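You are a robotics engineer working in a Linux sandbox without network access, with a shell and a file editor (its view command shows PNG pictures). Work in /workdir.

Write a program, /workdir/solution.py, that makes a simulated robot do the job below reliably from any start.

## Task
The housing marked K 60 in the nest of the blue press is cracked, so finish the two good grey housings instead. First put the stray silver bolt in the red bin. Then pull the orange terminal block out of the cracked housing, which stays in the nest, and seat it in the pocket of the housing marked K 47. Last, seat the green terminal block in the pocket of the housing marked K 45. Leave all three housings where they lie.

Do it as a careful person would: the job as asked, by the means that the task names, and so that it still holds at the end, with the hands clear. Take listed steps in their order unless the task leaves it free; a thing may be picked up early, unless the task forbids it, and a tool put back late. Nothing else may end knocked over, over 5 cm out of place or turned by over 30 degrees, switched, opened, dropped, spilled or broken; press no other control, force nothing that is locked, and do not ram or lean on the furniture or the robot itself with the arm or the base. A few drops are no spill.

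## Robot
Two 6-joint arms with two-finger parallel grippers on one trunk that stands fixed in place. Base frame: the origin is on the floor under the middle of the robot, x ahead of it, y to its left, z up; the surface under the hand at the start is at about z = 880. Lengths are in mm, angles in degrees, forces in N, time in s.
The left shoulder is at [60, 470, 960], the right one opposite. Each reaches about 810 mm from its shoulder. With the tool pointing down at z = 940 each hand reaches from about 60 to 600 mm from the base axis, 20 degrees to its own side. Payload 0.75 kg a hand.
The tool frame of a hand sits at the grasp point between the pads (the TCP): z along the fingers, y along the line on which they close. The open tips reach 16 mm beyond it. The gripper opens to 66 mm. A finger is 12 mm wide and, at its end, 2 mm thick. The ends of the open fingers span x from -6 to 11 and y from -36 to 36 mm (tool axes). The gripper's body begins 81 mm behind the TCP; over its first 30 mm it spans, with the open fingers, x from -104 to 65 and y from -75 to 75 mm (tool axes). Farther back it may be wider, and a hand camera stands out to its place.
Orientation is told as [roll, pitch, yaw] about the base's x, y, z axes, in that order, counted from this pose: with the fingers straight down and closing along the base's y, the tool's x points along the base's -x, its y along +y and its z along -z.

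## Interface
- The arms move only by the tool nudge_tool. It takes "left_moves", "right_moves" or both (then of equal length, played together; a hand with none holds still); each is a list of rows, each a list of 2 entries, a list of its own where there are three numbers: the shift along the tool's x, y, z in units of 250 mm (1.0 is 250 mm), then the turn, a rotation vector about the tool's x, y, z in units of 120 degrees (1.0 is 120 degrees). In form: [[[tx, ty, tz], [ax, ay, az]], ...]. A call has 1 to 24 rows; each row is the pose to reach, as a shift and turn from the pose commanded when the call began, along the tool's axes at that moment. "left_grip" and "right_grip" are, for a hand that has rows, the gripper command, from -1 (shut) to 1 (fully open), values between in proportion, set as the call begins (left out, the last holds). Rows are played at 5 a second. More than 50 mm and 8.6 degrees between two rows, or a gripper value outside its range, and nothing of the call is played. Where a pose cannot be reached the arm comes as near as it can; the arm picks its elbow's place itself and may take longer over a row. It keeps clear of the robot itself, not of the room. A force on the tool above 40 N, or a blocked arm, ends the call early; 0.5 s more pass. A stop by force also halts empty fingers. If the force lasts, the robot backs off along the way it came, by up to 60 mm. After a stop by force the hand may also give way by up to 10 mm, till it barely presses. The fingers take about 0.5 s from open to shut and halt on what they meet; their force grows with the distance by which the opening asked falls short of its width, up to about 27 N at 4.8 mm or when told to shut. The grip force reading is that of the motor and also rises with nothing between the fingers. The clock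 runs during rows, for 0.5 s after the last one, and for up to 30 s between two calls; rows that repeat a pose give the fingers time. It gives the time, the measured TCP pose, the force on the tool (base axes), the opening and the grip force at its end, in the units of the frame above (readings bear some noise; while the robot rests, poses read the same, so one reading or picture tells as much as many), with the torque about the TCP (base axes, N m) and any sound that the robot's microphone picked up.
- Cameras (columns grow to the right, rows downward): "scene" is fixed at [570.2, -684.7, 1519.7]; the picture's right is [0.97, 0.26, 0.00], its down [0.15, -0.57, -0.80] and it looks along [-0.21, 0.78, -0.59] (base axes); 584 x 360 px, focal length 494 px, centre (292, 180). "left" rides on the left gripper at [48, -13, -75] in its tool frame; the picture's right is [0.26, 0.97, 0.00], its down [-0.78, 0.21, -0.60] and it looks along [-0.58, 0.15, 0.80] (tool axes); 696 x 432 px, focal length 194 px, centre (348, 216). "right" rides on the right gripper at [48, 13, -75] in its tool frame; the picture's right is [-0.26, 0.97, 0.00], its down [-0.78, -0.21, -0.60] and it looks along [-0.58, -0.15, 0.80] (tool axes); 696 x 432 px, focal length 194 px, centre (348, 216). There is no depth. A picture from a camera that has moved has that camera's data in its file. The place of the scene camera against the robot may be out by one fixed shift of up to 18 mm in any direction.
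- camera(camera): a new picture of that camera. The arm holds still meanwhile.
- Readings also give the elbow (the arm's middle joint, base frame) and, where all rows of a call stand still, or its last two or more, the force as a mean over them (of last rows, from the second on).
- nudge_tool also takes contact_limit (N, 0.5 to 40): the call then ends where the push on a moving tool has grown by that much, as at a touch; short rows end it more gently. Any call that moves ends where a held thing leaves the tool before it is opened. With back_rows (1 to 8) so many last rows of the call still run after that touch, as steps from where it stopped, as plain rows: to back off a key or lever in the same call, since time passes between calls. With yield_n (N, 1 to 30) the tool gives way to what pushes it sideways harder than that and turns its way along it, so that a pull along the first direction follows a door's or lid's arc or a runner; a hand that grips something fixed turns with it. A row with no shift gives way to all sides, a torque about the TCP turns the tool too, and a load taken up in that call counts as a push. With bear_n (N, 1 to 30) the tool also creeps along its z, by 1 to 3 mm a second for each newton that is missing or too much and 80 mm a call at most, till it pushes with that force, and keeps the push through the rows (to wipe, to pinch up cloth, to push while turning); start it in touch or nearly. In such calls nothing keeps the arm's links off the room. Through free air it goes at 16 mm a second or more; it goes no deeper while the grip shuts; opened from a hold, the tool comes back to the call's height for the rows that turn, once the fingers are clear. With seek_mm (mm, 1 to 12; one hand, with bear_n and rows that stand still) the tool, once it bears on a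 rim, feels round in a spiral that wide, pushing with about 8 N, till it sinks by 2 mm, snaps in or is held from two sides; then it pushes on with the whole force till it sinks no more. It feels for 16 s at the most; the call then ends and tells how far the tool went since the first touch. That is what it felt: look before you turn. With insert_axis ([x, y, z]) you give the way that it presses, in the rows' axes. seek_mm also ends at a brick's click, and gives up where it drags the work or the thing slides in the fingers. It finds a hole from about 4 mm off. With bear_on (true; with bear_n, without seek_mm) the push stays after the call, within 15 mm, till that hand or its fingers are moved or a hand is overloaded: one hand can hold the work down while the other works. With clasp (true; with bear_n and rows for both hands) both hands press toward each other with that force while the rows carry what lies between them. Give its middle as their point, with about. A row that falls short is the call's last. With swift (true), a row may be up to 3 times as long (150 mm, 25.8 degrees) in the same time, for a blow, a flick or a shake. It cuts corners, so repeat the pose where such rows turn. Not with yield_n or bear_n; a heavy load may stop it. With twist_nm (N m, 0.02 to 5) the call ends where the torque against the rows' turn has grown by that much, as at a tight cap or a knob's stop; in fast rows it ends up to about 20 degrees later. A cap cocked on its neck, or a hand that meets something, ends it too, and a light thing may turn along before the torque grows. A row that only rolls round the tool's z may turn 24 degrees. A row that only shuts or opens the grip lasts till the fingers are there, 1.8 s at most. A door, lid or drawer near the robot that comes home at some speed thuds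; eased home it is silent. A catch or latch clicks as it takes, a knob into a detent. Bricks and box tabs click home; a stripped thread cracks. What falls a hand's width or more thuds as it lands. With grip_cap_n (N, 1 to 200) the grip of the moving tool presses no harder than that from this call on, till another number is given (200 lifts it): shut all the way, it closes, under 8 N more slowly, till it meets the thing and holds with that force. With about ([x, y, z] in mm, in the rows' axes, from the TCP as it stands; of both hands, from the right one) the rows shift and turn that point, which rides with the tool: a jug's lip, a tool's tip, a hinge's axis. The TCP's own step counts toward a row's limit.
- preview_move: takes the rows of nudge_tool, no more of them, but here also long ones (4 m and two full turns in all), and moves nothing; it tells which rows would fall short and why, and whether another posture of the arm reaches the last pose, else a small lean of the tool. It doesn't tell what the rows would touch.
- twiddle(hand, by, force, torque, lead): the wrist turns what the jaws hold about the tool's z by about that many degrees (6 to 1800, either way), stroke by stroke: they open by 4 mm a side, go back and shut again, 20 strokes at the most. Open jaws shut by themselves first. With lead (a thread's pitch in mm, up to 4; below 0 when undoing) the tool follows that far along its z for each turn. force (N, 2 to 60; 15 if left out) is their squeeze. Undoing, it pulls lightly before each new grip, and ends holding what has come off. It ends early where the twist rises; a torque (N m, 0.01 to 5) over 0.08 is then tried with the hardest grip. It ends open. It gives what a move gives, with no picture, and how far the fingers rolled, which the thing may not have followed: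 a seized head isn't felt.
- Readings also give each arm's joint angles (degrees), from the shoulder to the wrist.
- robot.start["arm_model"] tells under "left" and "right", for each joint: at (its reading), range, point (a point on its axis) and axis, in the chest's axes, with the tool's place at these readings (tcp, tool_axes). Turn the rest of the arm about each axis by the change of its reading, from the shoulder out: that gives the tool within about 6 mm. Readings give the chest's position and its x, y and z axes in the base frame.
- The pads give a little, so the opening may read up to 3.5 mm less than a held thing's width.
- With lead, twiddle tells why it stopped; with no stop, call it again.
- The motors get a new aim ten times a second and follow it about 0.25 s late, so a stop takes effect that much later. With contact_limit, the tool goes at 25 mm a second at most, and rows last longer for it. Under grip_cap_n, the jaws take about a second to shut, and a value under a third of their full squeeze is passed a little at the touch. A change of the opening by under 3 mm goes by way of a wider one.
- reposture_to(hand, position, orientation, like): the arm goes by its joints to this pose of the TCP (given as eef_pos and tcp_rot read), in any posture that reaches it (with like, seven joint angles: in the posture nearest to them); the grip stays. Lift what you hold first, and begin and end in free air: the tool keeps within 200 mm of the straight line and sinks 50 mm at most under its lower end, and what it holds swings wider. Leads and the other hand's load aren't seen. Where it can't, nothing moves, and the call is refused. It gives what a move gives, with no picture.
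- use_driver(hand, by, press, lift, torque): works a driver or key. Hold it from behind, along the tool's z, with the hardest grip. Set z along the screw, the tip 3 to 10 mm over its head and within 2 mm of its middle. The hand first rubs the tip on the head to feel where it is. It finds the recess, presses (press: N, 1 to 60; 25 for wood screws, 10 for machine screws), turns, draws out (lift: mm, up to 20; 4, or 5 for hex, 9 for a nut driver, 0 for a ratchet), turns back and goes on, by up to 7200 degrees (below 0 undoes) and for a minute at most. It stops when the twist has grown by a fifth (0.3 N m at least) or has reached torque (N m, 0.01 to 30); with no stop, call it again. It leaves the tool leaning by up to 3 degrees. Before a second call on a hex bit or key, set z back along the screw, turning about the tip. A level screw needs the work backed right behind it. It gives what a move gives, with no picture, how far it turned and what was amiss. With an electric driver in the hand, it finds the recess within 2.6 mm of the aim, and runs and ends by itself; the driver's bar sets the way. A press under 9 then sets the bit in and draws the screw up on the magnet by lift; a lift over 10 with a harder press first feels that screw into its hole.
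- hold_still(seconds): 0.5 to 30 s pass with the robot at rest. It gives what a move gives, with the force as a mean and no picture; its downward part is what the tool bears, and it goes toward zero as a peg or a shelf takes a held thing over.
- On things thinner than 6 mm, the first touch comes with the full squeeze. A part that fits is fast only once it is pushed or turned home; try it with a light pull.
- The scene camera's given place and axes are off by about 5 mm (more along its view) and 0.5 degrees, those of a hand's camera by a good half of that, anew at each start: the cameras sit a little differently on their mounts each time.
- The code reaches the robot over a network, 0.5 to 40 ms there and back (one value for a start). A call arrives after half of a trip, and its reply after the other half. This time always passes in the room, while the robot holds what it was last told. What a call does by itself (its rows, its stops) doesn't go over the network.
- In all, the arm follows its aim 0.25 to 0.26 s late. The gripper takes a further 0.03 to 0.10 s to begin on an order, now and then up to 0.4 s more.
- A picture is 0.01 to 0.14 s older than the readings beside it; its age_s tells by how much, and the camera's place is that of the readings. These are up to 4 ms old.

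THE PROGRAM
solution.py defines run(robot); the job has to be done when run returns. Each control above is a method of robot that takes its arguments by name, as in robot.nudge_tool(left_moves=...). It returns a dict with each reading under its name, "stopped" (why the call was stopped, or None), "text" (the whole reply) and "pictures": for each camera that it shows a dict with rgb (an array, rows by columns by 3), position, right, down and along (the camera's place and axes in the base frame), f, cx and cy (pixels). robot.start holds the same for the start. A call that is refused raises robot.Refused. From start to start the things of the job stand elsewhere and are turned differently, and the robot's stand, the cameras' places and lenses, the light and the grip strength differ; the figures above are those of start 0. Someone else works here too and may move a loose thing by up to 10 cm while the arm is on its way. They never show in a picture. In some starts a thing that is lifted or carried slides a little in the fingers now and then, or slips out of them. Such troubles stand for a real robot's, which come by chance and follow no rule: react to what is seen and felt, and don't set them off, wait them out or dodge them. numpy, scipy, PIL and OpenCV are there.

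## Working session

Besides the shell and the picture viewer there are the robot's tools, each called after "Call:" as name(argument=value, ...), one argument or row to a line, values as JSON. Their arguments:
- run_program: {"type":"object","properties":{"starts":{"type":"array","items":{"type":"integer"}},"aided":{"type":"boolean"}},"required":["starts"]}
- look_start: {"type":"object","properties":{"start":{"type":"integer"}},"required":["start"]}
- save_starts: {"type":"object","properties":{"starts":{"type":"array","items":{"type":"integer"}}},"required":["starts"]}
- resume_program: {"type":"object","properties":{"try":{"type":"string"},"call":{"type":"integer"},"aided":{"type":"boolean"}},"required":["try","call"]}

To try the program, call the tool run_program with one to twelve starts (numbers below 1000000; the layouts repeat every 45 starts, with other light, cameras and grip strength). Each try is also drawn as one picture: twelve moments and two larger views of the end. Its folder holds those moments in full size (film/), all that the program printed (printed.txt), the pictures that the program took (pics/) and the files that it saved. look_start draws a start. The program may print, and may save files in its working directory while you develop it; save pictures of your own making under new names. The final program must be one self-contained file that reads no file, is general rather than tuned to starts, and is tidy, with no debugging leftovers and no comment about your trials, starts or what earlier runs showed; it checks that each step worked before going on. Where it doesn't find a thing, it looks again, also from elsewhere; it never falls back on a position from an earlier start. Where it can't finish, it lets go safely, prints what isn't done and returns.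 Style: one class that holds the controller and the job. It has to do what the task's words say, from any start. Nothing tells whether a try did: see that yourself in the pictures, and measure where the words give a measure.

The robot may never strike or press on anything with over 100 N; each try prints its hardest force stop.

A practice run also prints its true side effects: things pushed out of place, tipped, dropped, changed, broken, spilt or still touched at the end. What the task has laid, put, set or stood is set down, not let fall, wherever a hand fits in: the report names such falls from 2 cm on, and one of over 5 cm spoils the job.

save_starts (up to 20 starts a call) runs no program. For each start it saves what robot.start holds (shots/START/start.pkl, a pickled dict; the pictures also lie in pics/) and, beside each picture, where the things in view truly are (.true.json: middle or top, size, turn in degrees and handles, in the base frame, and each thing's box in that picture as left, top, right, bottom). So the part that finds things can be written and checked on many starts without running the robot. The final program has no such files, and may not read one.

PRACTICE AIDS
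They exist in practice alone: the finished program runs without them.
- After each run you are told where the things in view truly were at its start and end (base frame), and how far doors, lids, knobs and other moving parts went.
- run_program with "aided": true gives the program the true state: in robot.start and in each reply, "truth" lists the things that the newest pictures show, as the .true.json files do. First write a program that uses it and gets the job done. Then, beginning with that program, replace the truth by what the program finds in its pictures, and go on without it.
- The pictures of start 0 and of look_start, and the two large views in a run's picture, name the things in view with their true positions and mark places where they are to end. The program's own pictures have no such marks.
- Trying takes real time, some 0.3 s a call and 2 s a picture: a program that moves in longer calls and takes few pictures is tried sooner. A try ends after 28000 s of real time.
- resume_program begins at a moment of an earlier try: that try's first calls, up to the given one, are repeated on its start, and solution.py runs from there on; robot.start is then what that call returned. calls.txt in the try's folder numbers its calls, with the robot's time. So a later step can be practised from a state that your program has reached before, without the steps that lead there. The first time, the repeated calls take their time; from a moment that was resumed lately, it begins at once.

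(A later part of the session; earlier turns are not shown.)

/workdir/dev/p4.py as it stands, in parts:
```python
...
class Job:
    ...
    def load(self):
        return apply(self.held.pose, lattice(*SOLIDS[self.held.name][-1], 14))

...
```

Call:
run_program(
  starts=[175,270,274,276,282,293,296,300,305,309,310,291],
  aided=true,
)

```text
start 175: the program ran to its end; ended at 273 s after 192 calls; force stops 0; side effects: none; picture: runs/038_start175/film.png
truly, at the start (base frame, mm): bolt middle [474.0, -310.0, 899.0], turned -118.0 degrees; red reject bin middle [451.0, -65.0, 920.0], turned -95.0 degrees; terminal block middle [708.0, -178.0, 931.0], turned -90.0 degrees; K 47 pocket top [468.0, -359.0, 888.0], turned -90.0 degrees; terminal block middle [587.0, 125.0, 893.0], turned -76.0 degrees; K 45 pocket top [463.0, 150.0, 888.0], turned 175.0 degrees; switch housing middle [480.0, -381.0, 892.0], turned -90.0 degrees; switch housing middle [440.0, 140.0, 892.0], turned 175.0 degrees
truly, at the end (base frame, mm): bolt middle [435.0, -71.0, 892.0], turned -92.0 degrees; red reject bin middle [451.0, -65.0, 920.0], turned -95.0 degrees; terminal block middle [470.0, -361.0, 901.0], turned -90.0 degrees; K 47 pocket top [469.0, -362.0, 888.0], turned -90.0 degrees; terminal block middle [466.0, 149.0, 901.0], turned 175.0 degrees; K 45 pocket top [467.0, 148.0, 888.0], turned 175.0 degrees; switch housing middle [481.0, -384.0, 892.0], turned -90.0 degrees; switch housing middle [444.0, 138.0, 892.0], turned 175.0 degrees; test fixture clamp middle [688.0, -663.0, 1064.0], turned to 0.0 degrees (shut 90.0, open 0.0)
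truly, parts that move: test fixture clamp turns from 90 (shut) to 0 (open) degrees: 0 at the start, 0 to 0 on the way, 0 at the end; marking die slides from 0 (shut) to 11 (open) mm: -0 at the start, -0 to -0 on the way, -0 at the end; press ram slides from -1 (shut) to 52 (open) mm: -0 at the start, -0 to -0 on the way, -0 at the end; press lever turns from 0 (shut) to 70 (open) degrees: -0 at the start, -0 to -0 on the way, -0 at the end; test fixture tilting table turns from 0 (shut) to 65 (open) degrees: 0 at the start, 0 to 0 on the way, 0 at the end; test fixture clamp spindle slides from 0 (shut) to 8 (open) mm: 0 at the start, 0 to 0 on the way, 0 at the end
The job is done.

start 270: the program ran to its end; ended at 426 s after 278 calls; force stops 0; side effects: none; picture: runs/038_start270/film.png
truly, at the start (base frame, mm): bolt middle [411.0, -170.0, 888.0], turned -155.0 degrees; red reject bin middle [468.0, -52.0, 920.0], turned -94.0 degrees; terminal block middle [658.0, -28.0, 931.0], turned -90.0 degrees; K 47 pocket top [418.0, -209.0, 888.0], turned -90.0 degrees; terminal block middle [621.0, 72.0, 893.0], turned -59.0 degrees; K 45 pocket top [276.0, 158.0, 888.0], turned -3.0 degrees; switch housing middle [299.0, 169.0, 892.0], turned -3.0 degrees; switch housing middle [430.0, -231.0, 892.0], turned -90.0 degrees; press lever middle [679.0, -32.0, 1196.0], turned to -0.0 degrees (shut 0.0, open 70.0); press ram middle [684.0, -77.0, 1074.0], slid to -0.0 (shut -1.0, open 52.0)
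truly, at the end (base frame, mm): bolt middle [434.0, -55.0, 892.0], turned 79.0 degrees; red reject bin middle [469.0, -51.0, 920.0], turned -94.0 degrees; terminal block middle [420.0, -210.0, 901.0], turned -91.0 degrees; K 47 pocket top [419.0, -210.0, 888.0], turned -90.0 degrees; terminal block middle [276.0, 153.0, 901.0], turned -3.0 degrees; K 45 pocket top [276.0, 153.0, 888.0], turned -2.0 degrees; test fixture clamp middle [638.0, -513.0, 1064.0], turned to 0.0 degrees (shut 90.0, open 0.0); switch housing middle [431.0, -232.0, 892.0], turned -90.0 degrees; switch housing middle [298.0, 164.0, 892.0], turned -2.0 degrees; test fixture tilting table middle [693.0, -487.0, 1010.0], turned to 0.0 degrees (shut 0.0, open 65.0)
truly, parts that move: press lever turns from 0 (shut) to 70 (open) degrees: -0 at the start, -0 to -0 on the way, -0 at the end; press ram slides from -1 (shut) to 52 (open) mm: -0 at the start, -0 to -0 on the way, -0 at the end; test fixture clamp turns from 90 (shut) to 0 (open) degrees: 0 at the start, 0 to 0 on the way, 0 at the end; test fixture tilting table turns from 0 (shut) to 65 (open) degrees: 0 at the start, 0 to 0 on the way, 0 at the end; marking die slides from 0 (shut) to 11 (open) mm: -0 at the start, -0 to -0 on the way, -0 at the end; test fixture clamp spindle slides from 0 (shut) to 8 (open) mm: 0 at the start, 0 to 0 on the way, 0 at the end
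Setback: bolt: slipped out of the fingers
Setback: bolt: slipped out of the fingers
The job is done.

start 274: the program ran to its end; ended at 268 s after 198 calls; force stops 0; side effects: none; picture: runs/038_start274/film.png
truly, at the start (base frame, mm): bolt middle [424.0, -160.0, 899.0], turned -118.0 degrees; red reject bin middle [450.0, 2.0, 920.0], turned 90.0 degrees; terminal block middle [658.0, -28.0, 931.0], turned -90.0 degrees; K 47 pocket top [418.0, -209.0, 888.0], turned -90.0 degrees; terminal block middle [588.0, 98.0, 893.0], turned -172.0 degrees; K 45 pocket top [282.0, 237.0, 888.0], turned -63.0 degrees; switch housing middle [303.0, 223.0, 892.0], turned -63.0 degrees; switch housing middle [430.0, -231.0, 892.0], turned -90.0 degrees; press lever middle [679.0, -32.0, 1196.0], turned to -0.0 degrees (shut 0.0, open 70.0); press ram middle [684.0, -77.0, 1074.0], slid to -0.0 (shut -1.0, open 52.0); marking die middle [684.0, -77.0, 987.0], slid to -0.0 (shut 0.0, open 11.0)
truly, at the end (base frame, mm): bolt middle [445.0, -12.0, 892.0], turned -117.0 degrees; red reject bin middle [451.0, 3.0, 920.0], turned 89.0 degrees; terminal block middle [419.0, -207.0, 901.0], turned -89.0 degrees; K 47 pocket top [419.0, -208.0, 888.0], turned -90.0 degrees; terminal block middle [284.0, 235.0, 901.0], turned -63.0 degrees; K 45 pocket top [283.0, 236.0, 888.0], turned -63.0 degrees; test fixture clamp middle [638.0, -513.0, 1064.0], turned to 0.0 degrees (shut 90.0, open 0.0); switch housing middle [304.0, 222.0, 892.0], turned -63.0 degrees; switch housing middle [431.0, -230.0, 892.0], turned -90.0 degrees; test fixture tilting table middle [693.0, -487.0, 1010.0], turned to 0.0 degrees (shut 0.0, open 65.0)
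truly, parts that move: press lever turns from 0 (shut) to 70 (open) degrees: -0 at the start, -0 to -0 on the way, -0 at the end; press ram slides from -1 (shut) to 52 (open) mm: -0 at the start, -0 to -0 on the way, -0 at the end; marking die slides from 0 (shut) to 11 (open) mm: -0 at the start, -0 to -0 on the way, -0 at the end; test fixture clamp turns from 90 (shut) to 0 (open) degrees: 0 at the start, 0 to 0 on the way, 0 at the end; test fixture tilting table turns from 0 (shut) to 65 (open) degrees: 0 at the start, 0 to 0 on the way, 0 at the end; test fixture clamp spindle slides from 0 (shut) to 8 (open) mm: 0 at the start, 0 to 0 on the way, 0 at the end
Setback: orange: not where it was
The job is done.

start 276: the program ran to its end; ended at 216 s after 144 calls; force stops 0; side effects: none; picture: runs/038_start276/film.png
truly, at the start (base frame, mm): bolt middle [402.0, -166.0, 889.0], turned -155.0 degrees; red reject bin middle [397.0, -45.0, 920.0], turned 81.0 degrees; terminal block middle [658.0, -28.0, 931.0], turned -90.0 degrees; K 47 pocket top [418.0, -209.0, 888.0], turned -90.0 degrees; terminal block middle [635.0, 207.0, 893.0], turned -159.0 degrees; K 45 pocket top [519.0, 144.0, 888.0], turned 85.0 degrees; switch housing middle [430.0, -231.0, 892.0], turned -90.0 degrees; switch housing middle [509.0, 167.0, 892.0], turned 85.0 degrees; press lever middle [679.0, -32.0, 1196.0], turned to -0.0 degrees (shut 0.0, open 70.0); press ram middle [684.0, -77.0, 1074.0], slid to -0.0 (shut -1.0, open 52.0)
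truly, at the end (base frame, mm): bolt middle [417.0, -47.0, 893.0], turned 169.0 degrees; red reject bin middle [397.0, -45.0, 920.0], turned 81.0 degrees; terminal block middle [420.0, -209.0, 901.0], turned -91.0 degrees; K 47 pocket top [420.0, -209.0, 888.0], turned -90.0 degrees; terminal block middle [520.0, 144.0, 901.0], turned 86.0 degrees; K 45 pocket top [519.0, 144.0, 888.0], turned 85.0 degrees; test fixture clamp middle [638.0, -513.0, 1064.0], turned to 0.0 degrees (shut 90.0, open 0.0); test fixture clamp spindle middle [638.0, -498.0, 1044.0], slid to 0.0 (shut 0.0, open 8.0); switch housing middle [431.0, -231.0, 892.0], turned -90.0 degrees; test fixture tilting table middle [693.0, -487.0, 1010.0], turned to 0.0 degrees (shut 0.0, open 65.0); switch housing middle [509.0, 167.0, 892.0], turned 85.0 degrees
truly, parts that move: press lever turns from 0 (shut) to 70 (open) degrees: -0 at the start, -0 to -0 on the way, -0 at the end; press ram slides from -1 (shut) to 52 (open) mm: -0 at the start, -0 to -0 on the way, -0 at the end; test fixture tilting table turns from 0 (shut) to 65 (open) degrees: 0 at the start, 0 to 0 on the way, 0 at the end; marking die slides from 0 (shut) to 11 (open) mm: -0 at the start, -0 to -0 on the way, -0 at the end; test fixture clamp spindle slides from 0 (shut) to 8 (open) mm: 0 at the start, 0 to 0 on the way, 0 at the end; test fixture clamp turns from 90 (shut) to 0 (open) degrees: 0 at the start, 0 to 0 on the way, 0 at the end
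The job is done.

start 282: the program ran to its end; ended at 254 s after 195 calls; force stops 0; side effects: none; picture: runs/038_start282/film.png
truly, at the start (base frame, mm): bolt middle [424.0, -160.0, 899.0], turned -117.0 degrees; red reject bin middle [448.0, -36.0, 920.0], turned 158.0 degrees; terminal block middle [658.0, -28.0, 931.0], turned -90.0 degrees; K 47 pocket top [418.0, -209.0, 888.0], turned -90.0 degrees; terminal block middle [634.0, 288.0, 893.0], turned -175.0 degrees; K 45 pocket top [453.0, 233.0, 888.0], turned 171.0 degrees; switch housing middle [429.0, 224.0, 892.0], turned 171.0 degrees; switch housing middle [430.0, -231.0, 892.0], turned -90.0 degrees; press lever middle [679.0, -32.0, 1196.0], turned to -0.0 degrees (shut 0.0, open 70.0); press ram middle [684.0, -77.0, 1074.0], slid to -0.0 (shut -1.0, open 52.0)
truly, at the end (base frame, mm): bolt middle [443.0, -39.0, 892.0], turned -138.0 degrees; red reject bin middle [449.0, -33.0, 920.0], turned 158.0 degrees; terminal block middle [420.0, -207.0, 901.0], turned -90.0 degrees; K 47 pocket top [419.0, -208.0, 888.0], turned -90.0 degrees; terminal block middle [451.0, 232.0, 901.0], turned 171.0 degrees; K 45 pocket top [451.0, 233.0, 888.0], turned 172.0 degrees; test fixture clamp middle [638.0, -513.0, 1064.0], turned to 0.0 degrees (shut 90.0, open 0.0); switch housing middle [431.0, -230.0, 892.0], turned -90.0 degrees; switch housing middle [427.0, 224.0, 892.0], turned 172.0 degrees; test fixture tilting table middle [693.0, -487.0, 1010.0], turned to 0.0 degrees (shut 0.0, open 65.0)
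truly, parts that move: press lever turns from 0 (shut) to 70 (open) degrees: -0 at the start, -0 to -0 on the way, -0 at the end; press ram slides from -1 (shut) to 52 (open) mm: -0 at the start, -0 to -0 on the way, -0 at the end; test fixture clamp turns from 90 (shut) to 0 (open) degrees: 0 at the start, 0 to 0 on the way, 0 at the end; test fixture tilting table turns from 0 (shut) to 65 (open) degrees: 0 at the start, 0 to 0 on the way, 0 at the end; marking die slides from 0 (shut) to 11 (open) mm: -0 at the start, -0 to -0 on the way, -0 at the end; test fixture clamp spindle slides from 0 (shut) to 8 (open) mm: 0 at the start, 0 to 0 on the way, 0 at the end; test fixture clamp pad slides from 0 (shut) to 3 (open) mm: -0 at the start, -0 to -0 on the way, -0 at the end
Setback: green: not where it was
The job is done.

start 293: the program ran to its end; ended at 270 s after 186 calls; force stops 0; side effects: none; picture: runs/038_start293/film.png
truly, at the start (base frame, mm): bolt middle [424.0, -160.0, 899.0], turned -118.0 degrees; red reject bin middle [453.0, -29.0, 920.0], turned -113.0 degrees; terminal block middle [658.0, -28.0, 931.0], turned -90.0 degrees; K 47 pocket top [418.0, -209.0, 888.0], turned -90.0 degrees; terminal block middle [482.0, 142.0, 893.0], turned 49.0 degrees; K 45 pocket top [339.0, 272.0, 888.0], turned -82.0 degrees; switch housing middle [354.0, 252.0, 892.0], turned -82.0 degrees; switch housing middle [430.0, -231.0, 892.0], turned -90.0 degrees; press lever middle [679.0, -32.0, 1196.0], turned to -0.0 degrees (shut 0.0, open 70.0); press ram middle [684.0, -77.0, 1074.0], slid to -0.0 (shut -1.0, open 52.0)
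truly, at the end (base frame, mm): bolt middle [448.0, -44.0, 892.0], turned -111.0 degrees; red reject bin middle [452.0, -30.0, 920.0], turned -114.0 degrees; terminal block middle [419.0, -208.0, 901.0], turned -90.0 degrees; K 47 pocket top [418.0, -209.0, 888.0], turned -90.0 degrees; terminal block middle [338.0, 272.0, 901.0], turned -82.0 degrees; K 45 pocket top [338.0, 272.0, 888.0], turned -81.0 degrees; switch housing middle [354.0, 252.0, 892.0], turned -81.0 degrees; test fixture clamp middle [638.0, -513.0, 1064.0], turned to 0.0 degrees (shut 90.0, open 0.0); test fixture clamp spindle middle [638.0, -498.0, 1044.0], slid to 0.0 (shut 0.0, open 8.0); switch housing middle [431.0, -231.0, 892.0], turned -90.0 degrees; test fixture tilting table middle [693.0, -487.0, 1010.0], turned to 0.0 degrees (shut 0.0, open 65.0)
truly, parts that move: press lever turns from 0 (shut) to 70 (open) degrees: -0 at the start, -0 to -0 on the way, -0 at the end; press ram slides from -1 (shut) to 52 (open) mm: -0 at the start, -0 to -0 on the way, -0 at the end; test fixture clamp turns from 90 (shut) to 0 (open) degrees: 0 at the start, 0 to 0 on the way, 0 at the end; test fixture tilting table turns from 0 (shut) to 65 (open) degrees: 0 at the start, 0 to 0 on the way, 0 at the end; marking die slides from 0 (shut) to 11 (open) mm: -0 at the start, -0 to -0 on the way, -0 at the end; test fixture clamp spindle slides from 0 (shut) to 8 (open) mm: 0 at the start, 0 to 0 on the way, 0 at the end
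The job is done.

start 296: the program ran to its end; ended at 215 s after 158 calls; force stops 0; side effects: none; picture: runs/038_start296/film.png
truly, at the start (base frame, mm): bolt middle [425.0, -264.0, 901.0], turned -105.0 degrees; red reject bin middle [408.0, -141.0, 920.0], turned -83.0 degrees; terminal block middle [658.0, -128.0, 931.0], turned -90.0 degrees; K 47 pocket top [418.0, -309.0, 888.0], turned -90.0 degrees; terminal block middle [463.0, 164.0, 893.0], turned -179.0 degrees; K 45 pocket top [302.0, 110.0, 888.0], turned -45.0 degrees; switch housing middle [430.0, -331.0, 892.0], turned -90.0 degrees; press lever middle [679.0, -132.0, 1196.0], turned to -0.0 degrees (shut 0.0, open 70.0); press ram middle [684.0, -177.0, 1074.0], slid to -0.0 (shut -1.0, open 52.0); switch housing middle [326.0, 103.0, 892.0], turned -45.0 degrees; cracked housing middle [670.0, -150.0, 922.0], turned -90.0 degrees
truly, at the end (base frame, mm): bolt middle [408.0, -148.0, 892.0], turned -108.0 degrees; red reject bin middle [408.0, -141.0, 920.0], turned -83.0 degrees; terminal block middle [420.0, -308.0, 901.0], turned -90.0 degrees; K 47 pocket top [419.0, -309.0, 888.0], turned -90.0 degrees; terminal block middle [303.0, 110.0, 901.0], turned -45.0 degrees; K 45 pocket top [302.0, 110.0, 888.0], turned -45.0 degrees; switch housing middle [431.0, -331.0, 892.0], turned -90.0 degrees; test fixture clamp middle [638.0, -613.0, 1064.0], turned to 0.0 degrees (shut 90.0, open 0.0); test fixture tilting table middle [693.0, -587.0, 1010.0], turned to 0.0 degrees (shut 0.0, open 65.0); switch housing middle [326.0, 103.0, 892.0], turned -45.0 degrees
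truly, parts that move: press lever turns from 0 (shut) to 70 (open) degrees: -0 at the start, -0 to -0 on the way, -0 at the end; press ram slides from -1 (shut) to 52 (open) mm: -0 at the start, -0 to -0 on the way, -0 at the end; test fixture clamp turns from 90 (shut) to 0 (open) degrees: 0 at the start, 0 to 0 on the way, 0 at the end; test fixture tilting table turns from 0 (shut) to 65 (open) degrees: 0 at the start, 0 to 0 on the way, 0 at the end; marking die slides from 0 (shut) to 11 (open) mm: -0 at the start, -0 to -0 on the way, -0 at the end; test fixture clamp spindle slides from 0 (shut) to 8 (open) mm: 0 at the start, 0 to 0 on the way, 0 at the end
Setback: orange: not where it was
The job is done.

start 300: the program ran to its end; ended at 196 s after 146 calls; force stops 0; side effects: none; picture: runs/038_start300/film.png
truly, at the start (base frame, mm): bolt middle [424.0, -160.0, 899.0], turned -118.0 degrees; red reject bin middle [315.0, -12.0, 920.0], turned 98.0 degrees; terminal block middle [658.0, -28.0, 931.0], turned -90.0 degrees; K 47 pocket top [418.0, -209.0, 888.0], turned -90.0 degrees; terminal block middle [642.0, 142.0, 893.0], turned 155.0 degrees; K 45 pocket top [376.0, 271.0, 888.0], turned -105.0 degrees; switch housing middle [382.0, 247.0, 892.0], turned -105.0 degrees; switch housing middle [430.0, -231.0, 892.0], turned -90.0 degrees; press lever middle [679.0, -32.0, 1196.0], turned to -0.0 degrees (shut 0.0, open 70.0); press ram middle [684.0, -77.0, 1074.0], slid to -0.0 (shut -1.0, open 52.0)
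truly, at the end (base frame, mm): bolt middle [314.0, -17.0, 892.0], turned -109.0 degrees; red reject bin middle [315.0, -12.0, 920.0], turned 98.0 degrees; terminal block middle [419.0, -208.0, 901.0], turned -90.0 degrees; K 47 pocket top [418.0, -209.0, 888.0], turned -90.0 degrees; terminal block middle [378.0, 272.0, 901.0], turned -106.0 degrees; K 45 pocket top [377.0, 271.0, 888.0], turned -105.0 degrees; switch housing middle [382.0, 247.0, 892.0], turned -105.0 degrees; test fixture clamp middle [638.0, -513.0, 1064.0], turned to 0.0 degrees (shut 90.0, open 0.0); switch housing middle [430.0, -231.0, 892.0], turned -90.0 degrees; test fixture tilting table middle [693.0, -487.0, 1010.0], turned to 0.0 degrees (shut 0.0, open 65.0)
truly, parts that move: press lever turns from 0 (shut) to 70 (open) degrees: -0 at the start, -0 to -0 on the way, -0 at the end; press ram slides from -1 (shut) to 52 (open) mm: -0 at the start, -0 to -0 on the way, -0 at the end; test fixture clamp turns from 90 (shut) to 0 (open) degrees: 0 at the start, 0 to 0 on the way, 0 at the end; test fixture tilting table turns from 0 (shut) to 65 (open) degrees: 0 at the start, 0 to 0 on the way, 0 at the end; marking die slides from 0 (shut) to 11 (open) mm: -0 at the start, -0 to -0 on the way, -0 at the end; test fixture clamp spindle slides from 0 (shut) to 8 (open) mm: 0 at the start, 0 to 0 on the way, 0 at the end
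The job is done.

start 305: the program ran to its end; ended at 295 s after 229 calls; force stops 0; side effects: none; picture: runs/038_start305/film.png
truly, at the start (base frame, mm): bolt middle [424.0, -160.0, 899.0], turned -118.0 degrees; red reject bin middle [378.0, -32.0, 920.0], turned 21.0 degrees; terminal block middle [658.0, -28.0, 931.0], turned -90.0 degrees; K 47 pocket top [418.0, -209.0, 888.0], turned -90.0 degrees; terminal block middle [575.0, 187.0, 893.0], turned -44.0 degrees; K 45 pocket top [345.0, 287.0, 888.0], turned -9.0 degrees; switch housing middle [430.0, -231.0, 892.0], turned -90.0 degrees; switch housing middle [369.0, 295.0, 892.0], turned -9.0 degrees; press lever middle [679.0, -32.0, 1196.0], turned to -0.0 degrees (shut 0.0, open 70.0); press ram middle [684.0, -77.0, 1074.0], slid to -0.0 (shut -1.0, open 52.0); marking die middle [684.0, -77.0, 987.0], slid to -0.0 (shut 0.0, open 11.0)
truly, at the end (base frame, mm): bolt middle [370.0, -56.0, 893.0], turned -161.0 degrees; red reject bin middle [377.0, -32.0, 920.0], turned 20.0 degrees; terminal block middle [419.0, -209.0, 901.0], turned -90.0 degrees; K 47 pocket top [418.0, -210.0, 888.0], turned -90.0 degrees; terminal block middle [348.0, 286.0, 901.0], turned -10.0 degrees; K 45 pocket top [348.0, 286.0, 888.0], turned -9.0 degrees; switch housing middle [371.0, 294.0, 892.0], turned -9.0 degrees; test fixture clamp middle [638.0, -513.0, 1064.0], turned to 0.0 degrees (shut 90.0, open 0.0); switch housing middle [430.0, -232.0, 892.0], turned -90.0 degrees; test fixture tilting table middle [693.0, -487.0, 1010.0], turned to 0.0 degrees (shut 0.0, open 65.0)
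truly, parts that move: press lever turns from 0 (shut) to 70 (open) degrees: -0 at the start, -0 to -0 on the way, -0 at the end; press ram slides from -1 (shut) to 52 (open) mm: -0 at the start, -0 to -0 on the way, -0 at the end; marking die slides from 0 (shut) to 11 (open) mm: -0 at the start, -0 to -0 on the way, -0 at the end; test fixture clamp turns from 90 (shut) to 0 (open) degrees: 0 at the start, 0 to 0 on the way, 0 at the end; test fixture tilting table turns from 0 (shut) to 65 (open) degrees: 0 at the start, 0 to 0 on the way, 0 at the end; test fixture clamp pad slides from 0 (shut) to 3 (open) mm: -0 at the start, -0 to -0 on the way, -0 at the end
Setback: bolt: slipped out of the fingers
The job is done.

start 309: the program ran to its end; ended at 256 s after 190 calls; force stops 0; side effects: none; picture: runs/038_start309/film.png
truly, at the start (base frame, mm): bolt middle [424.0, -160.0, 899.0], turned -118.0 degrees; red reject bin middle [466.0, -18.0, 920.0], turned -178.0 degrees; terminal block middle [658.0, -28.0, 931.0], turned -90.0 degrees; K 47 pocket top [418.0, -209.0, 888.0], turned -90.0 degrees; terminal block middle [501.0, 192.0, 893.0], turned 72.0 degrees; K 45 pocket top [482.0, 282.0, 888.0], turned -11.0 degrees; switch housing middle [430.0, -231.0, 892.0], turned -90.0 degrees; switch housing middle [506.0, 290.0, 892.0], turned -11.0 degrees; press lever middle [679.0, -32.0, 1196.0], turned to -0.0 degrees (shut 0.0, open 70.0); press ram middle [684.0, -77.0, 1074.0], slid to -0.0 (shut -1.0, open 52.0)
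truly, at the end (base frame, mm): bolt middle [464.0, -24.0, 892.0], turned -116.0 degrees; red reject bin middle [465.0, -18.0, 920.0], turned -178.0 degrees; terminal block middle [420.0, -207.0, 901.0], turned -90.0 degrees; K 47 pocket top [419.0, -208.0, 888.0], turned -90.0 degrees; terminal block middle [483.0, 282.0, 901.0], turned -11.0 degrees; K 45 pocket top [483.0, 282.0, 888.0], turned -11.0 degrees; test fixture clamp middle [638.0, -513.0, 1064.0], turned to 0.0 degrees (shut 90.0, open 0.0); switch housing middle [431.0, -230.0, 892.0], turned -90.0 degrees; switch housing middle [506.0, 290.0, 892.0], turned -11.0 degrees; test fixture tilting table middle [693.0, -487.0, 1010.0], turned to 0.0 degrees (shut 0.0, open 65.0)
truly, parts that move: press lever turns from 0 (shut) to 70 (open) degrees: -0 at the start, -0 to -0 on the way, -0 at the end; press ram slides from -1 (shut) to 52 (open) mm: -0 at the start, -0 to -0 on the way, -0 at the end; test fixture tilting table turns from 0 (shut) to 65 (open) degrees: 0 at the start, 0 to 0 on the way, 0 at the end; marking die slides from 0 (shut) to 11 (open) mm: -0 at the start, -0 to -0 on the way, -0 at the end; test fixture clamp turns from 90 (shut) to 0 (open) degrees: 0 at the start, 0 to 0 on the way, 0 at the end; test fixture clamp pad slides from 0 (shut) to 3 (open) mm: -0 at the start, -0 to -0 on the way, -0 at the end
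Setback: green: not where it was
The job is done.

start 310: the program ran to its end; ended at 197 s after 142 calls; force stops 0; side effects: none; picture: runs/038_start310/film.png
truly, at the start (base frame, mm): bolt middle [474.0, -310.0, 899.0], turned -118.0 degrees; red reject bin middle [451.0, -65.0, 920.0], turned -95.0 degrees; terminal block middle [708.0, -178.0, 931.0], turned -90.0 degrees; K 47 pocket top [468.0, -359.0, 888.0], turned -90.0 degrees; terminal block middle [587.0, 125.0, 893.0], turned -76.0 degrees; K 45 pocket top [463.0, 150.0, 888.0], turned 175.0 degrees; switch housing middle [480.0, -381.0, 892.0], turned -90.0 degrees; press lever middle [729.0, -182.0, 1196.0], turned to -0.0 degrees (shut 0.0, open 70.0); switch housing middle [440.0, 140.0, 892.0], turned 175.0 degrees
truly, at the end (base frame, mm): bolt middle [449.0, -91.0, 892.0], turned -122.0 degrees; red reject bin middle [451.0, -65.0, 920.0], turned -95.0 degrees; terminal block middle [469.0, -357.0, 901.0], turned -90.0 degrees; K 47 pocket top [469.0, -356.0, 888.0], turned -90.0 degrees; terminal block middle [464.0, 148.0, 901.0], turned 176.0 degrees; K 45 pocket top [464.0, 149.0, 888.0], turned 175.0 degrees; switch housing middle [480.0, -378.0, 892.0], turned -90.0 degrees; switch housing middle [441.0, 139.0, 892.0], turned 175.0 degrees; test fixture clamp middle [688.0, -663.0, 1064.0], turned to 0.0 degrees (shut 90.0, open 0.0)
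truly, parts that move: press lever turns from 0 (shut) to 70 (open) degrees: -0 at the start, -0 to -0 on the way, -0 at the end; test fixture clamp turns from 90 (shut) to 0 (open) degrees: 0 at the start, 0 to 0 on the way, 0 at the end; marking die slides from 0 (shut) to 11 (open) mm: -0 at the start, -0 to -0 on the way, -0 at the end; press ram slides from -1 (shut) to 52 (open) mm: -0 at the start, -0 to -0 on the way, -0 at the end; test fixture tilting table turns from 0 (shut) to 65 (open) degrees: 0 at the start, 0 to 0 on the way, 0 at the end
The job is done.

start 291: the program ran to its end; ended at 252 s after 191 calls; force stops 0; side effects: none; picture: runs/038_start291/film.png
truly, at the start (base frame, mm): bolt middle [421.0, -171.0, 904.0], turned -102.0 degrees; red reject bin middle [431.0, -47.0, 920.0], turned 171.0 degrees; terminal block middle [658.0, -28.0, 931.0], turned -90.0 degrees; K 47 pocket top [418.0, -209.0, 888.0], turned -90.0 degrees; terminal block middle [533.0, 127.0, 893.0], turned 17.0 degrees; K 45 pocket top [512.0, 254.0, 888.0], turned 41.0 degrees; switch housing middle [430.0, -231.0, 892.0], turned -90.0 degrees; switch housing middle [521.0, 277.0, 892.0], turned 41.0 degrees; press lever middle [679.0, -32.0, 1196.0], turned to -0.0 degrees (shut 0.0, open 70.0); press ram middle [684.0, -77.0, 1074.0], slid to -0.0 (shut -1.0, open 52.0)
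truly, at the end (base frame, mm): bolt middle [435.0, -32.0, 893.0], turned -102.0 degrees; red reject bin middle [430.0, -45.0, 920.0], turned 172.0 degrees; terminal block middle [419.0, -208.0, 901.0], turned -90.0 degrees; K 47 pocket top [418.0, -209.0, 888.0], turned -90.0 degrees; terminal block middle [513.0, 254.0, 901.0], turned 40.0 degrees; K 45 pocket top [513.0, 253.0, 888.0], turned 41.0 degrees; test fixture clamp middle [638.0, -513.0, 1064.0], turned to 0.0 degrees (shut 90.0, open 0.0); test fixture clamp spindle middle [638.0, -498.0, 1044.0], slid to 0.0 (shut 0.0, open 8.0); switch housing middle [430.0, -231.0, 892.0], turned -90.0 degrees; switch housing middle [521.0, 277.0, 892.0], turned 41.0 degrees; test fixture tilting table middle [693.0, -487.0, 1010.0], turned to 0.0 degrees (shut 0.0, open 65.0)
truly, parts that move: press lever turns from 0 (shut) to 70 (open) degrees: -0 at the start, -0 to -0 on the way, -0 at the end; press ram slides from -1 (shut) to 52 (open) mm: -0 at the start, -0 to -0 on the way, -0 at the end; test fixture tilting table turns from 0 (shut) to 65 (open) degrees: 0 at the start, 0 to 0 on the way, 0 at the end; marking die slides from 0 (shut) to 11 (open) mm: -0 at the start, -0 to -0 on the way, -0 at the end; test fixture clamp spindle slides from 0 (shut) to 8 (open) mm: 0 at the start, 0 to 0 on the way, 0 at the end; test fixture clamp turns from 90 (shut) to 0 (open) degrees: 0 at the start, 0 to 0 on the way, 0 at the end; test fixture clamp pad slides from 0 (shut) to 3 (open) mm: -0 at the start, -0 to -0 on the way, -0 at the end; test button slides from 0 (shut) to 4 (open) mm: -0 at the start, -0 to -0 on the way, -0 at the end
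Setback: orange: not where it was
The job is done.
```

```bash
cd /workdir; cp dev/job.py dev/job_v8.py; cd dev; ./sm 038_start270 | head -50; echo; ./sm 038_start305 | head -30
```

```text
 1 TRUE bolt [ 411 -170 888 -155 60]
 1 TRUE terminal block [621 72 893 -59 0]
 1 TRUE switch housing [ 430 -231 892 -90 0]
 18 > pick bolt (bolt) t=42
 18 > slide_bin [ 0. 120. 0.] t=42
 18 > pick bin () t=42
 38 TRUE red reject bin [470 69 920 -94 0]
 56 !! nudge_tool ['stopped in row 9 (right hand): the held thing left the tool; the comma
 57 XX bin_bolt bolt: slipped out of the fingers
 60 TRUE bolt [ 373 -129 886 -153 119]
 65 > pick bolt (bolt) t=118
 78 !! nudge_tool ['stopped in row 9 (right hand): the held thing left the tool; the comma
 79 XX bin_bolt bolt: slipped out of the fingers
 84 TRUE bolt [ 358 -125 888 -162 60]
 89 > pick bolt (bolt) t=157
111 TRUE bolt [435 65 892 79 60]
111 > pull_orange t=190
115 > pick orange (orange,K 60) t=198
115 > slide_bin [ 0. 120. 0.] t=198
115 > pick bin () t=198
132 TRUE bolt [436 184 892 78 60]
132 TRUE red reject bin [472 187 920 -94 0]
151 > set_down [ 59.9 -469.9 959.8] t=249
160 TRUE terminal block [ 351 -100 893 -120 90]
160 > pick orange (orange) t=268
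176 > set_down [ 59.9 -469.9 959.8] t=285
184 TRUE terminal block [ 352 -130 893 -136 0]
184 > pick orange (orange) t=302
196 > insert K 47 t=313
214 TRUE terminal block [ 420 -210 901 -91 0]
214 > slide_bin [ -0.7 -240.4 0. ] t=330
214 > pick bin () t=330
233 TRUE bolt [434 -55 892 79 60]
236 > pick green (green) t=366
255 > insert K 45 t=386
268 TRUE switch housing [299 166 892 -3 0]
276 TRUE terminal block [276 153 901 -3 0]
278 cpu 26 

 1 TRUE bolt [ 424 -160 899 -118 64]
 1 TRUE terminal block [575 187 893 -44 0]
 1 TRUE switch housing [369 295 892 -9 0]
 18 > pick bolt (bolt) t=39
 18 > slide_bin [11.6 43.5 0. ] t=39
 18 > pick bin () t=39
 34 TRUE red reject bin [390 11 920 20 0]
 52 !! nudge_tool ['stopped in row 9 (right hand): the held thing left the tool; the comma
 53 XX bin_bolt bolt: slipped out of the fingers
 57 TRUE bolt [ 396 -154 889 -146 0]
 62 > pick bolt (bolt) t=98
 86 TRUE bolt [ 382 -13 893 -161 0]
 86 > pull_orange t=132
 89 > pick orange (orange,K 60) t=138
108 > set_down [ 60. -469.8 959.9] t=157
117 TRUE terminal block [ 523 -347 893 -165 0]
117 > pick orange (orange) t=178
131 > insert K 47 t=192
153 TRUE terminal block [ 419 -209 901 -90 0]
153 > slide_bin [-11.2 -42.6 0. ] t=212
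153 > pick bin () t=212
169 TRUE bolt [ 370 -56 893 -161 0]
173 > pick green (green) t=243
187 > insert K 45 t=256
225 TRUE terminal block [348 286 901 -10 0]
229 cpu 21 
```

View /workdir/runs/038_start270/film.png

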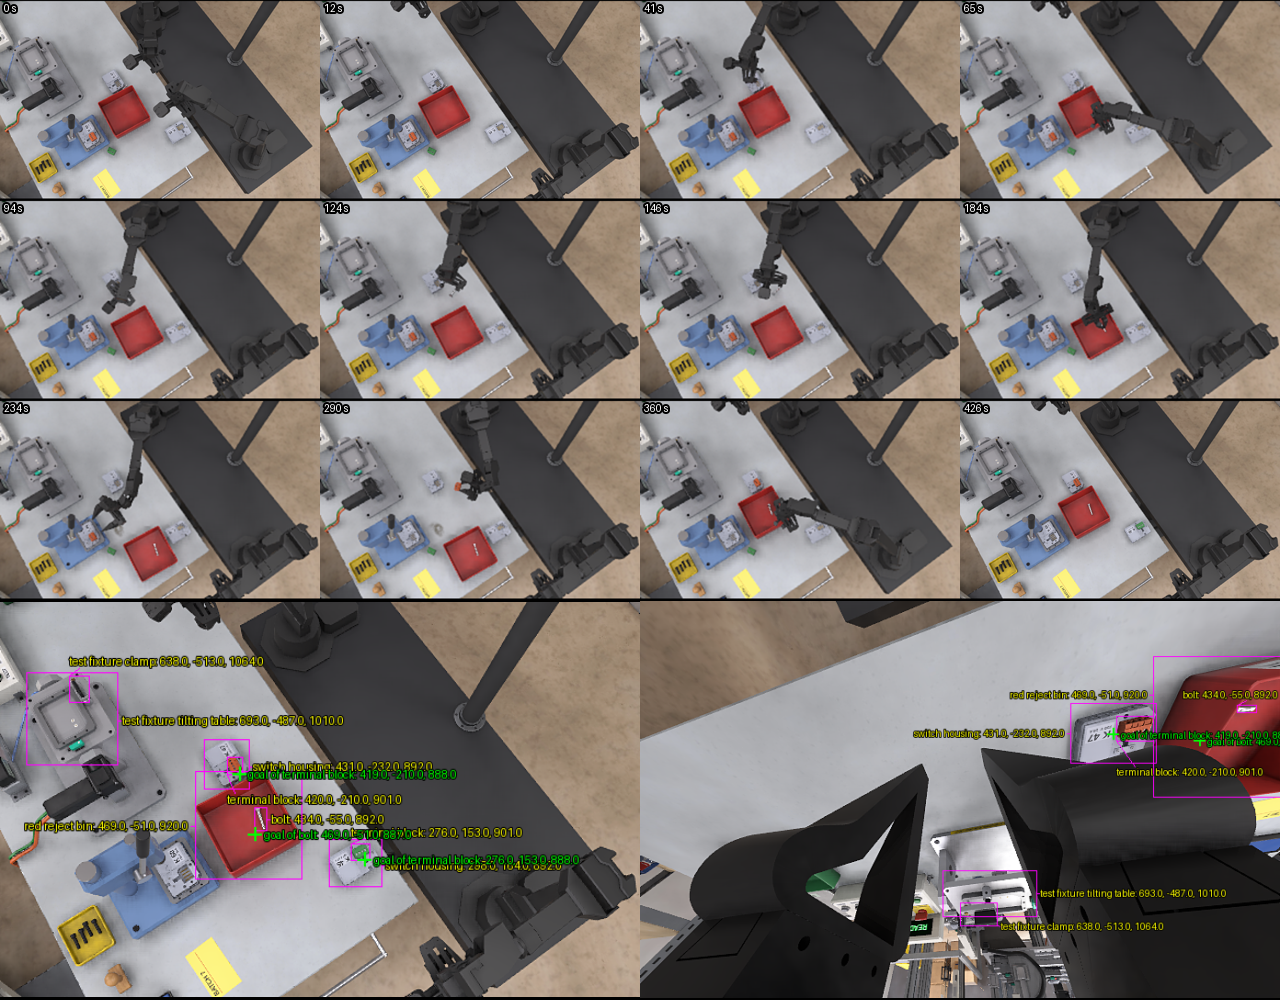

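```bash
cd /workdir/dev; ./tr 038_start270 44 60 | cut -c1-260; echo; ./tr 038_start270 70 80 | cut -c1-260; echo; ./tr 038_start305 44 54 | cut -c1-260
cat > t68.py <<'E'
import pickle,sys,glob,numpy as np
for run,rng in (('038_start270',range(52,59)),('038_start270',range(75,81)),('038_start270',range(98,108)),('038_start305',range(49,55))):
    L=pickle.load(open(f'/workdir/runs/{run}/log.pkl','rb'))
    for i in rng:
        n,kw,o=L[i]
        print(run,i,n,len(kw.get('right_moves',[])),kw.get('right_grip'),o.get('time_s'),o.get('right_opening'),o.get('right_finger_force'),o.get('right_eef_pos'),o.get('stopped'),[l for l in o['text'].split('\n') if 'sound' in l or 'thud' in l])
E
python t68.py
```

```text
 45 move <417 -165 950.8 y-166 t152> 15 err [ 1.8 -0.6 1.8] q [ 46 54 37 -13 112 26]
 46 see_bolt True <408 -174 890.4 y20 t5> [0.77 194 95]
 47 move <427 -161 925.8 y-166 t152> 15 err [ 1.7 -0.5 1.1] q [ 46 58 36 -13 110 26]
 48 see_bolt True <406 -176 890.2 y21 t6> [0.79 185 93]
 49 move <424 -163 911.1 y-166 t153> 15 err [-0. -0.8 -1. ] q [ 46 56 43 -13 104 27]
 50 see_bolt True <408 -173 890.2 y22 t5> [0.69 141 79]
 51 move <426 -159 900.7 y-164 t152> 5 err [-0.7 0.2 1. ] q [ 46 58 41 -14 105 25]
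 52 see_bolt True <408 -173 890.3 y23 t5> [0.74 160 91]
 53 move <426 -159 900.6 y-164 t152> 5 err [-0.3 -0. 0.9] q [ 46 58 40 -14 105 25]
 54 see_bolt True <408 -172 890.2 y23 t4> [0.76 166 94]
 56 !! nudge_tool ['stopped in row 9 (right hand): the held thing left the tool; the commanded pose is now the measured one']
 57 XX bin_bolt bolt: slipped out of the fingers
 57 > bin_bolt t=104
 57 > find_stray_bolt t=104
 58 travel <402 -168 1011.0 y-135 t180> err [ 0.2 0.2 -3.2] q [42 31 62 1 87 -5]
 60 TRUE bolt [ 373 -129 886 -153 119]

 70 see_bolt True <371 -133 888.0 y24 t0> [0.79 203 102]
 71 move <368 -135 923.0 y24 t180> 15 err [-0. -0.1 0.5] q [ 47 34 74 2 72 -158]
 72 see_bolt True <371 -133 888.0 y24 t0> [0.77 159 87]
 73 move <368 -134 908.1 y24 t180> 15 err [0.4 0. 0.5] q [ 47 34 76 2 70 -158]
 74 see_bolt True <372 -133 888.0 y24 t0> [0.69 104 60]
 75 move <369 -134 898.1 y24 t180> 5 err [-0.3 -0.1 -0.3] q [ 47 35 76 2 68 -158]
 76 see_bolt True <371 -132 888.1 y22 t1> [0.78 84 25]
 78 !! nudge_tool ['stopped in row 9 (right hand): the held thing left the tool; the commanded pose is now the measured one']
 79 XX bin_bolt bolt: slipped out of the fingers
 80 > bin_bolt t=138
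 80 > find_stray_bolt t=138

 44 see_bolt True <420 -161 898.6 y58 t14> [0.79 180 64]
 45 move <424 -155 905.5 y-122 t178> 5 err [-0.3 -0.1 0.1] q [ 41 39 70 1 69 -18]
 46 see_bolt True <422 -159 898.6 y58 t15> [0.73 160 62]
 47 move <426 -152 905.3 y-122 t179> 5 err [-0.8 0.1 0. ] q [ 41 40 67 1 71 -16]
 48 see_bolt True <420 -161 898.7 y61 t15> [0.74 155 57]
 49 move <424 -154 905.4 y-119 t179> 5 err [ 0.3 -0.6 -0.1] q [ 41 39 69 1 70 -20]
 50 see_bolt True <420 -161 898.8 y60 t14> [0.74 155 61]
 52 !! nudge_tool ['stopped in row 9 (right hand): the held thing left the tool; the commanded pose is now the measured one']
 53 XX bin_bolt bolt: slipped out of the fingers
 54 > bin_bolt t=83
 54 > find_stray_bolt t=83
038_start270 52 camera 0 None None None None None None []
038_start270 53 nudge_tool 3 None 98.0 20.7 0.1 [422.1, -155.5, 900.4] None []
038_start270 54 camera 0 None None None None None None []
038_start270 55 nudge_tool 4 -1.0 99.6 8.1 19.6 [422.4, -155.7, 900.4] None []
038_start270 56 nudge_tool 9 None 102.2 0.0 14.2 [396.1, -166.6, 994.5] stopped in row 9 (right hand): the held thing left the tool; the commanded pose is now the measured one []
038_start270 57 hold_still 0 None 103.8 0.0 14.2 [396.0, -166.6, 994.3] None []
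038_start270 58 nudge_tool 10 None 106.3 0.0 13.8 [397.9, -163.4, 1008.1] None []
038_start270 75 nudge_tool 5 None 131.3 27.9 0.1 [365.1, -130.8, 898.3] None []
038_start270 76 camera 0 None None None None None None []
038_start270 77 nudge_tool 4 -1.0 132.9 8.7 19.9 [365.2, -130.6, 897.8] None []
038_start270 78 nudge_tool 9 None 135.3 0.0 15.3 [364.7, -129.9, 986.8] stopped in row 9 (right hand): the held thing left the tool; the commanded pose is now the measured one []
038_start270 79 hold_still 0 None 136.8 0.0 15.8 [364.7, -130.0, 986.5] None []
038_start270 80 nudge_tool 5 None 138.3 0.0 16.3 [364.1, -130.9, 1015.5] None []
038_start270 98 camera 0 None None None None None None []
038_start270 99 nudge_tool 5 None 170.3 27.4 0.0 [357.6, -123.5, 898.6] None []
038_start270 100 camera 0 None None None None None None []
038_start270 101 nudge_tool 4 -1.0 172.1 8.7 20.0 [357.5, -123.7, 898.3] None []
038_start270 102 nudge_tool 9 None 174.4 8.7 20.1 [355.3, -124.3, 990.9] None []
038_start270 103 nudge_tool 20 None 179.0 8.7 19.9 [437.1, -5.5, 1045.0] None []
038_start270 104 camera 0 None None None None None None []
038_start270 105 nudge_tool 4 None 180.4 8.7 19.9 [427.0, 26.4, 1010.5] None []
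038_start270 106 nudge_tool 8 None 182.6 8.6 20.3 [430.0, 57.4, 946.2] None []
038_start270 107 nudge_tool 5 None 184.1 8.6 19.8 [431.3, 57.2, 927.4] None []
038_start305 49 nudge_tool 3 None 76.1 27.7 0.1 [425.3, -151.5, 906.2] None []
038_start305 50 camera 0 None None None None None None []
038_start305 51 nudge_tool 4 -1.0 77.7 8.3 31.1 [425.6, -151.4, 906.3] None []
038_start305 52 nudge_tool 9 None 80.0 0.0 24.6 [426.4, -151.1, 988.1] stopped in row 9 (right hand): the held thing left the tool; the commanded pose is now the measured one []
038_start305 53 hold_still 0 None 81.5 0.0 24.4 [425.7, -151.4, 986.7] None []
038_start305 54 nudge_tool 5 None 83.0 0.0 24.3 [425.8, -151.2, 1017.4] None []
```

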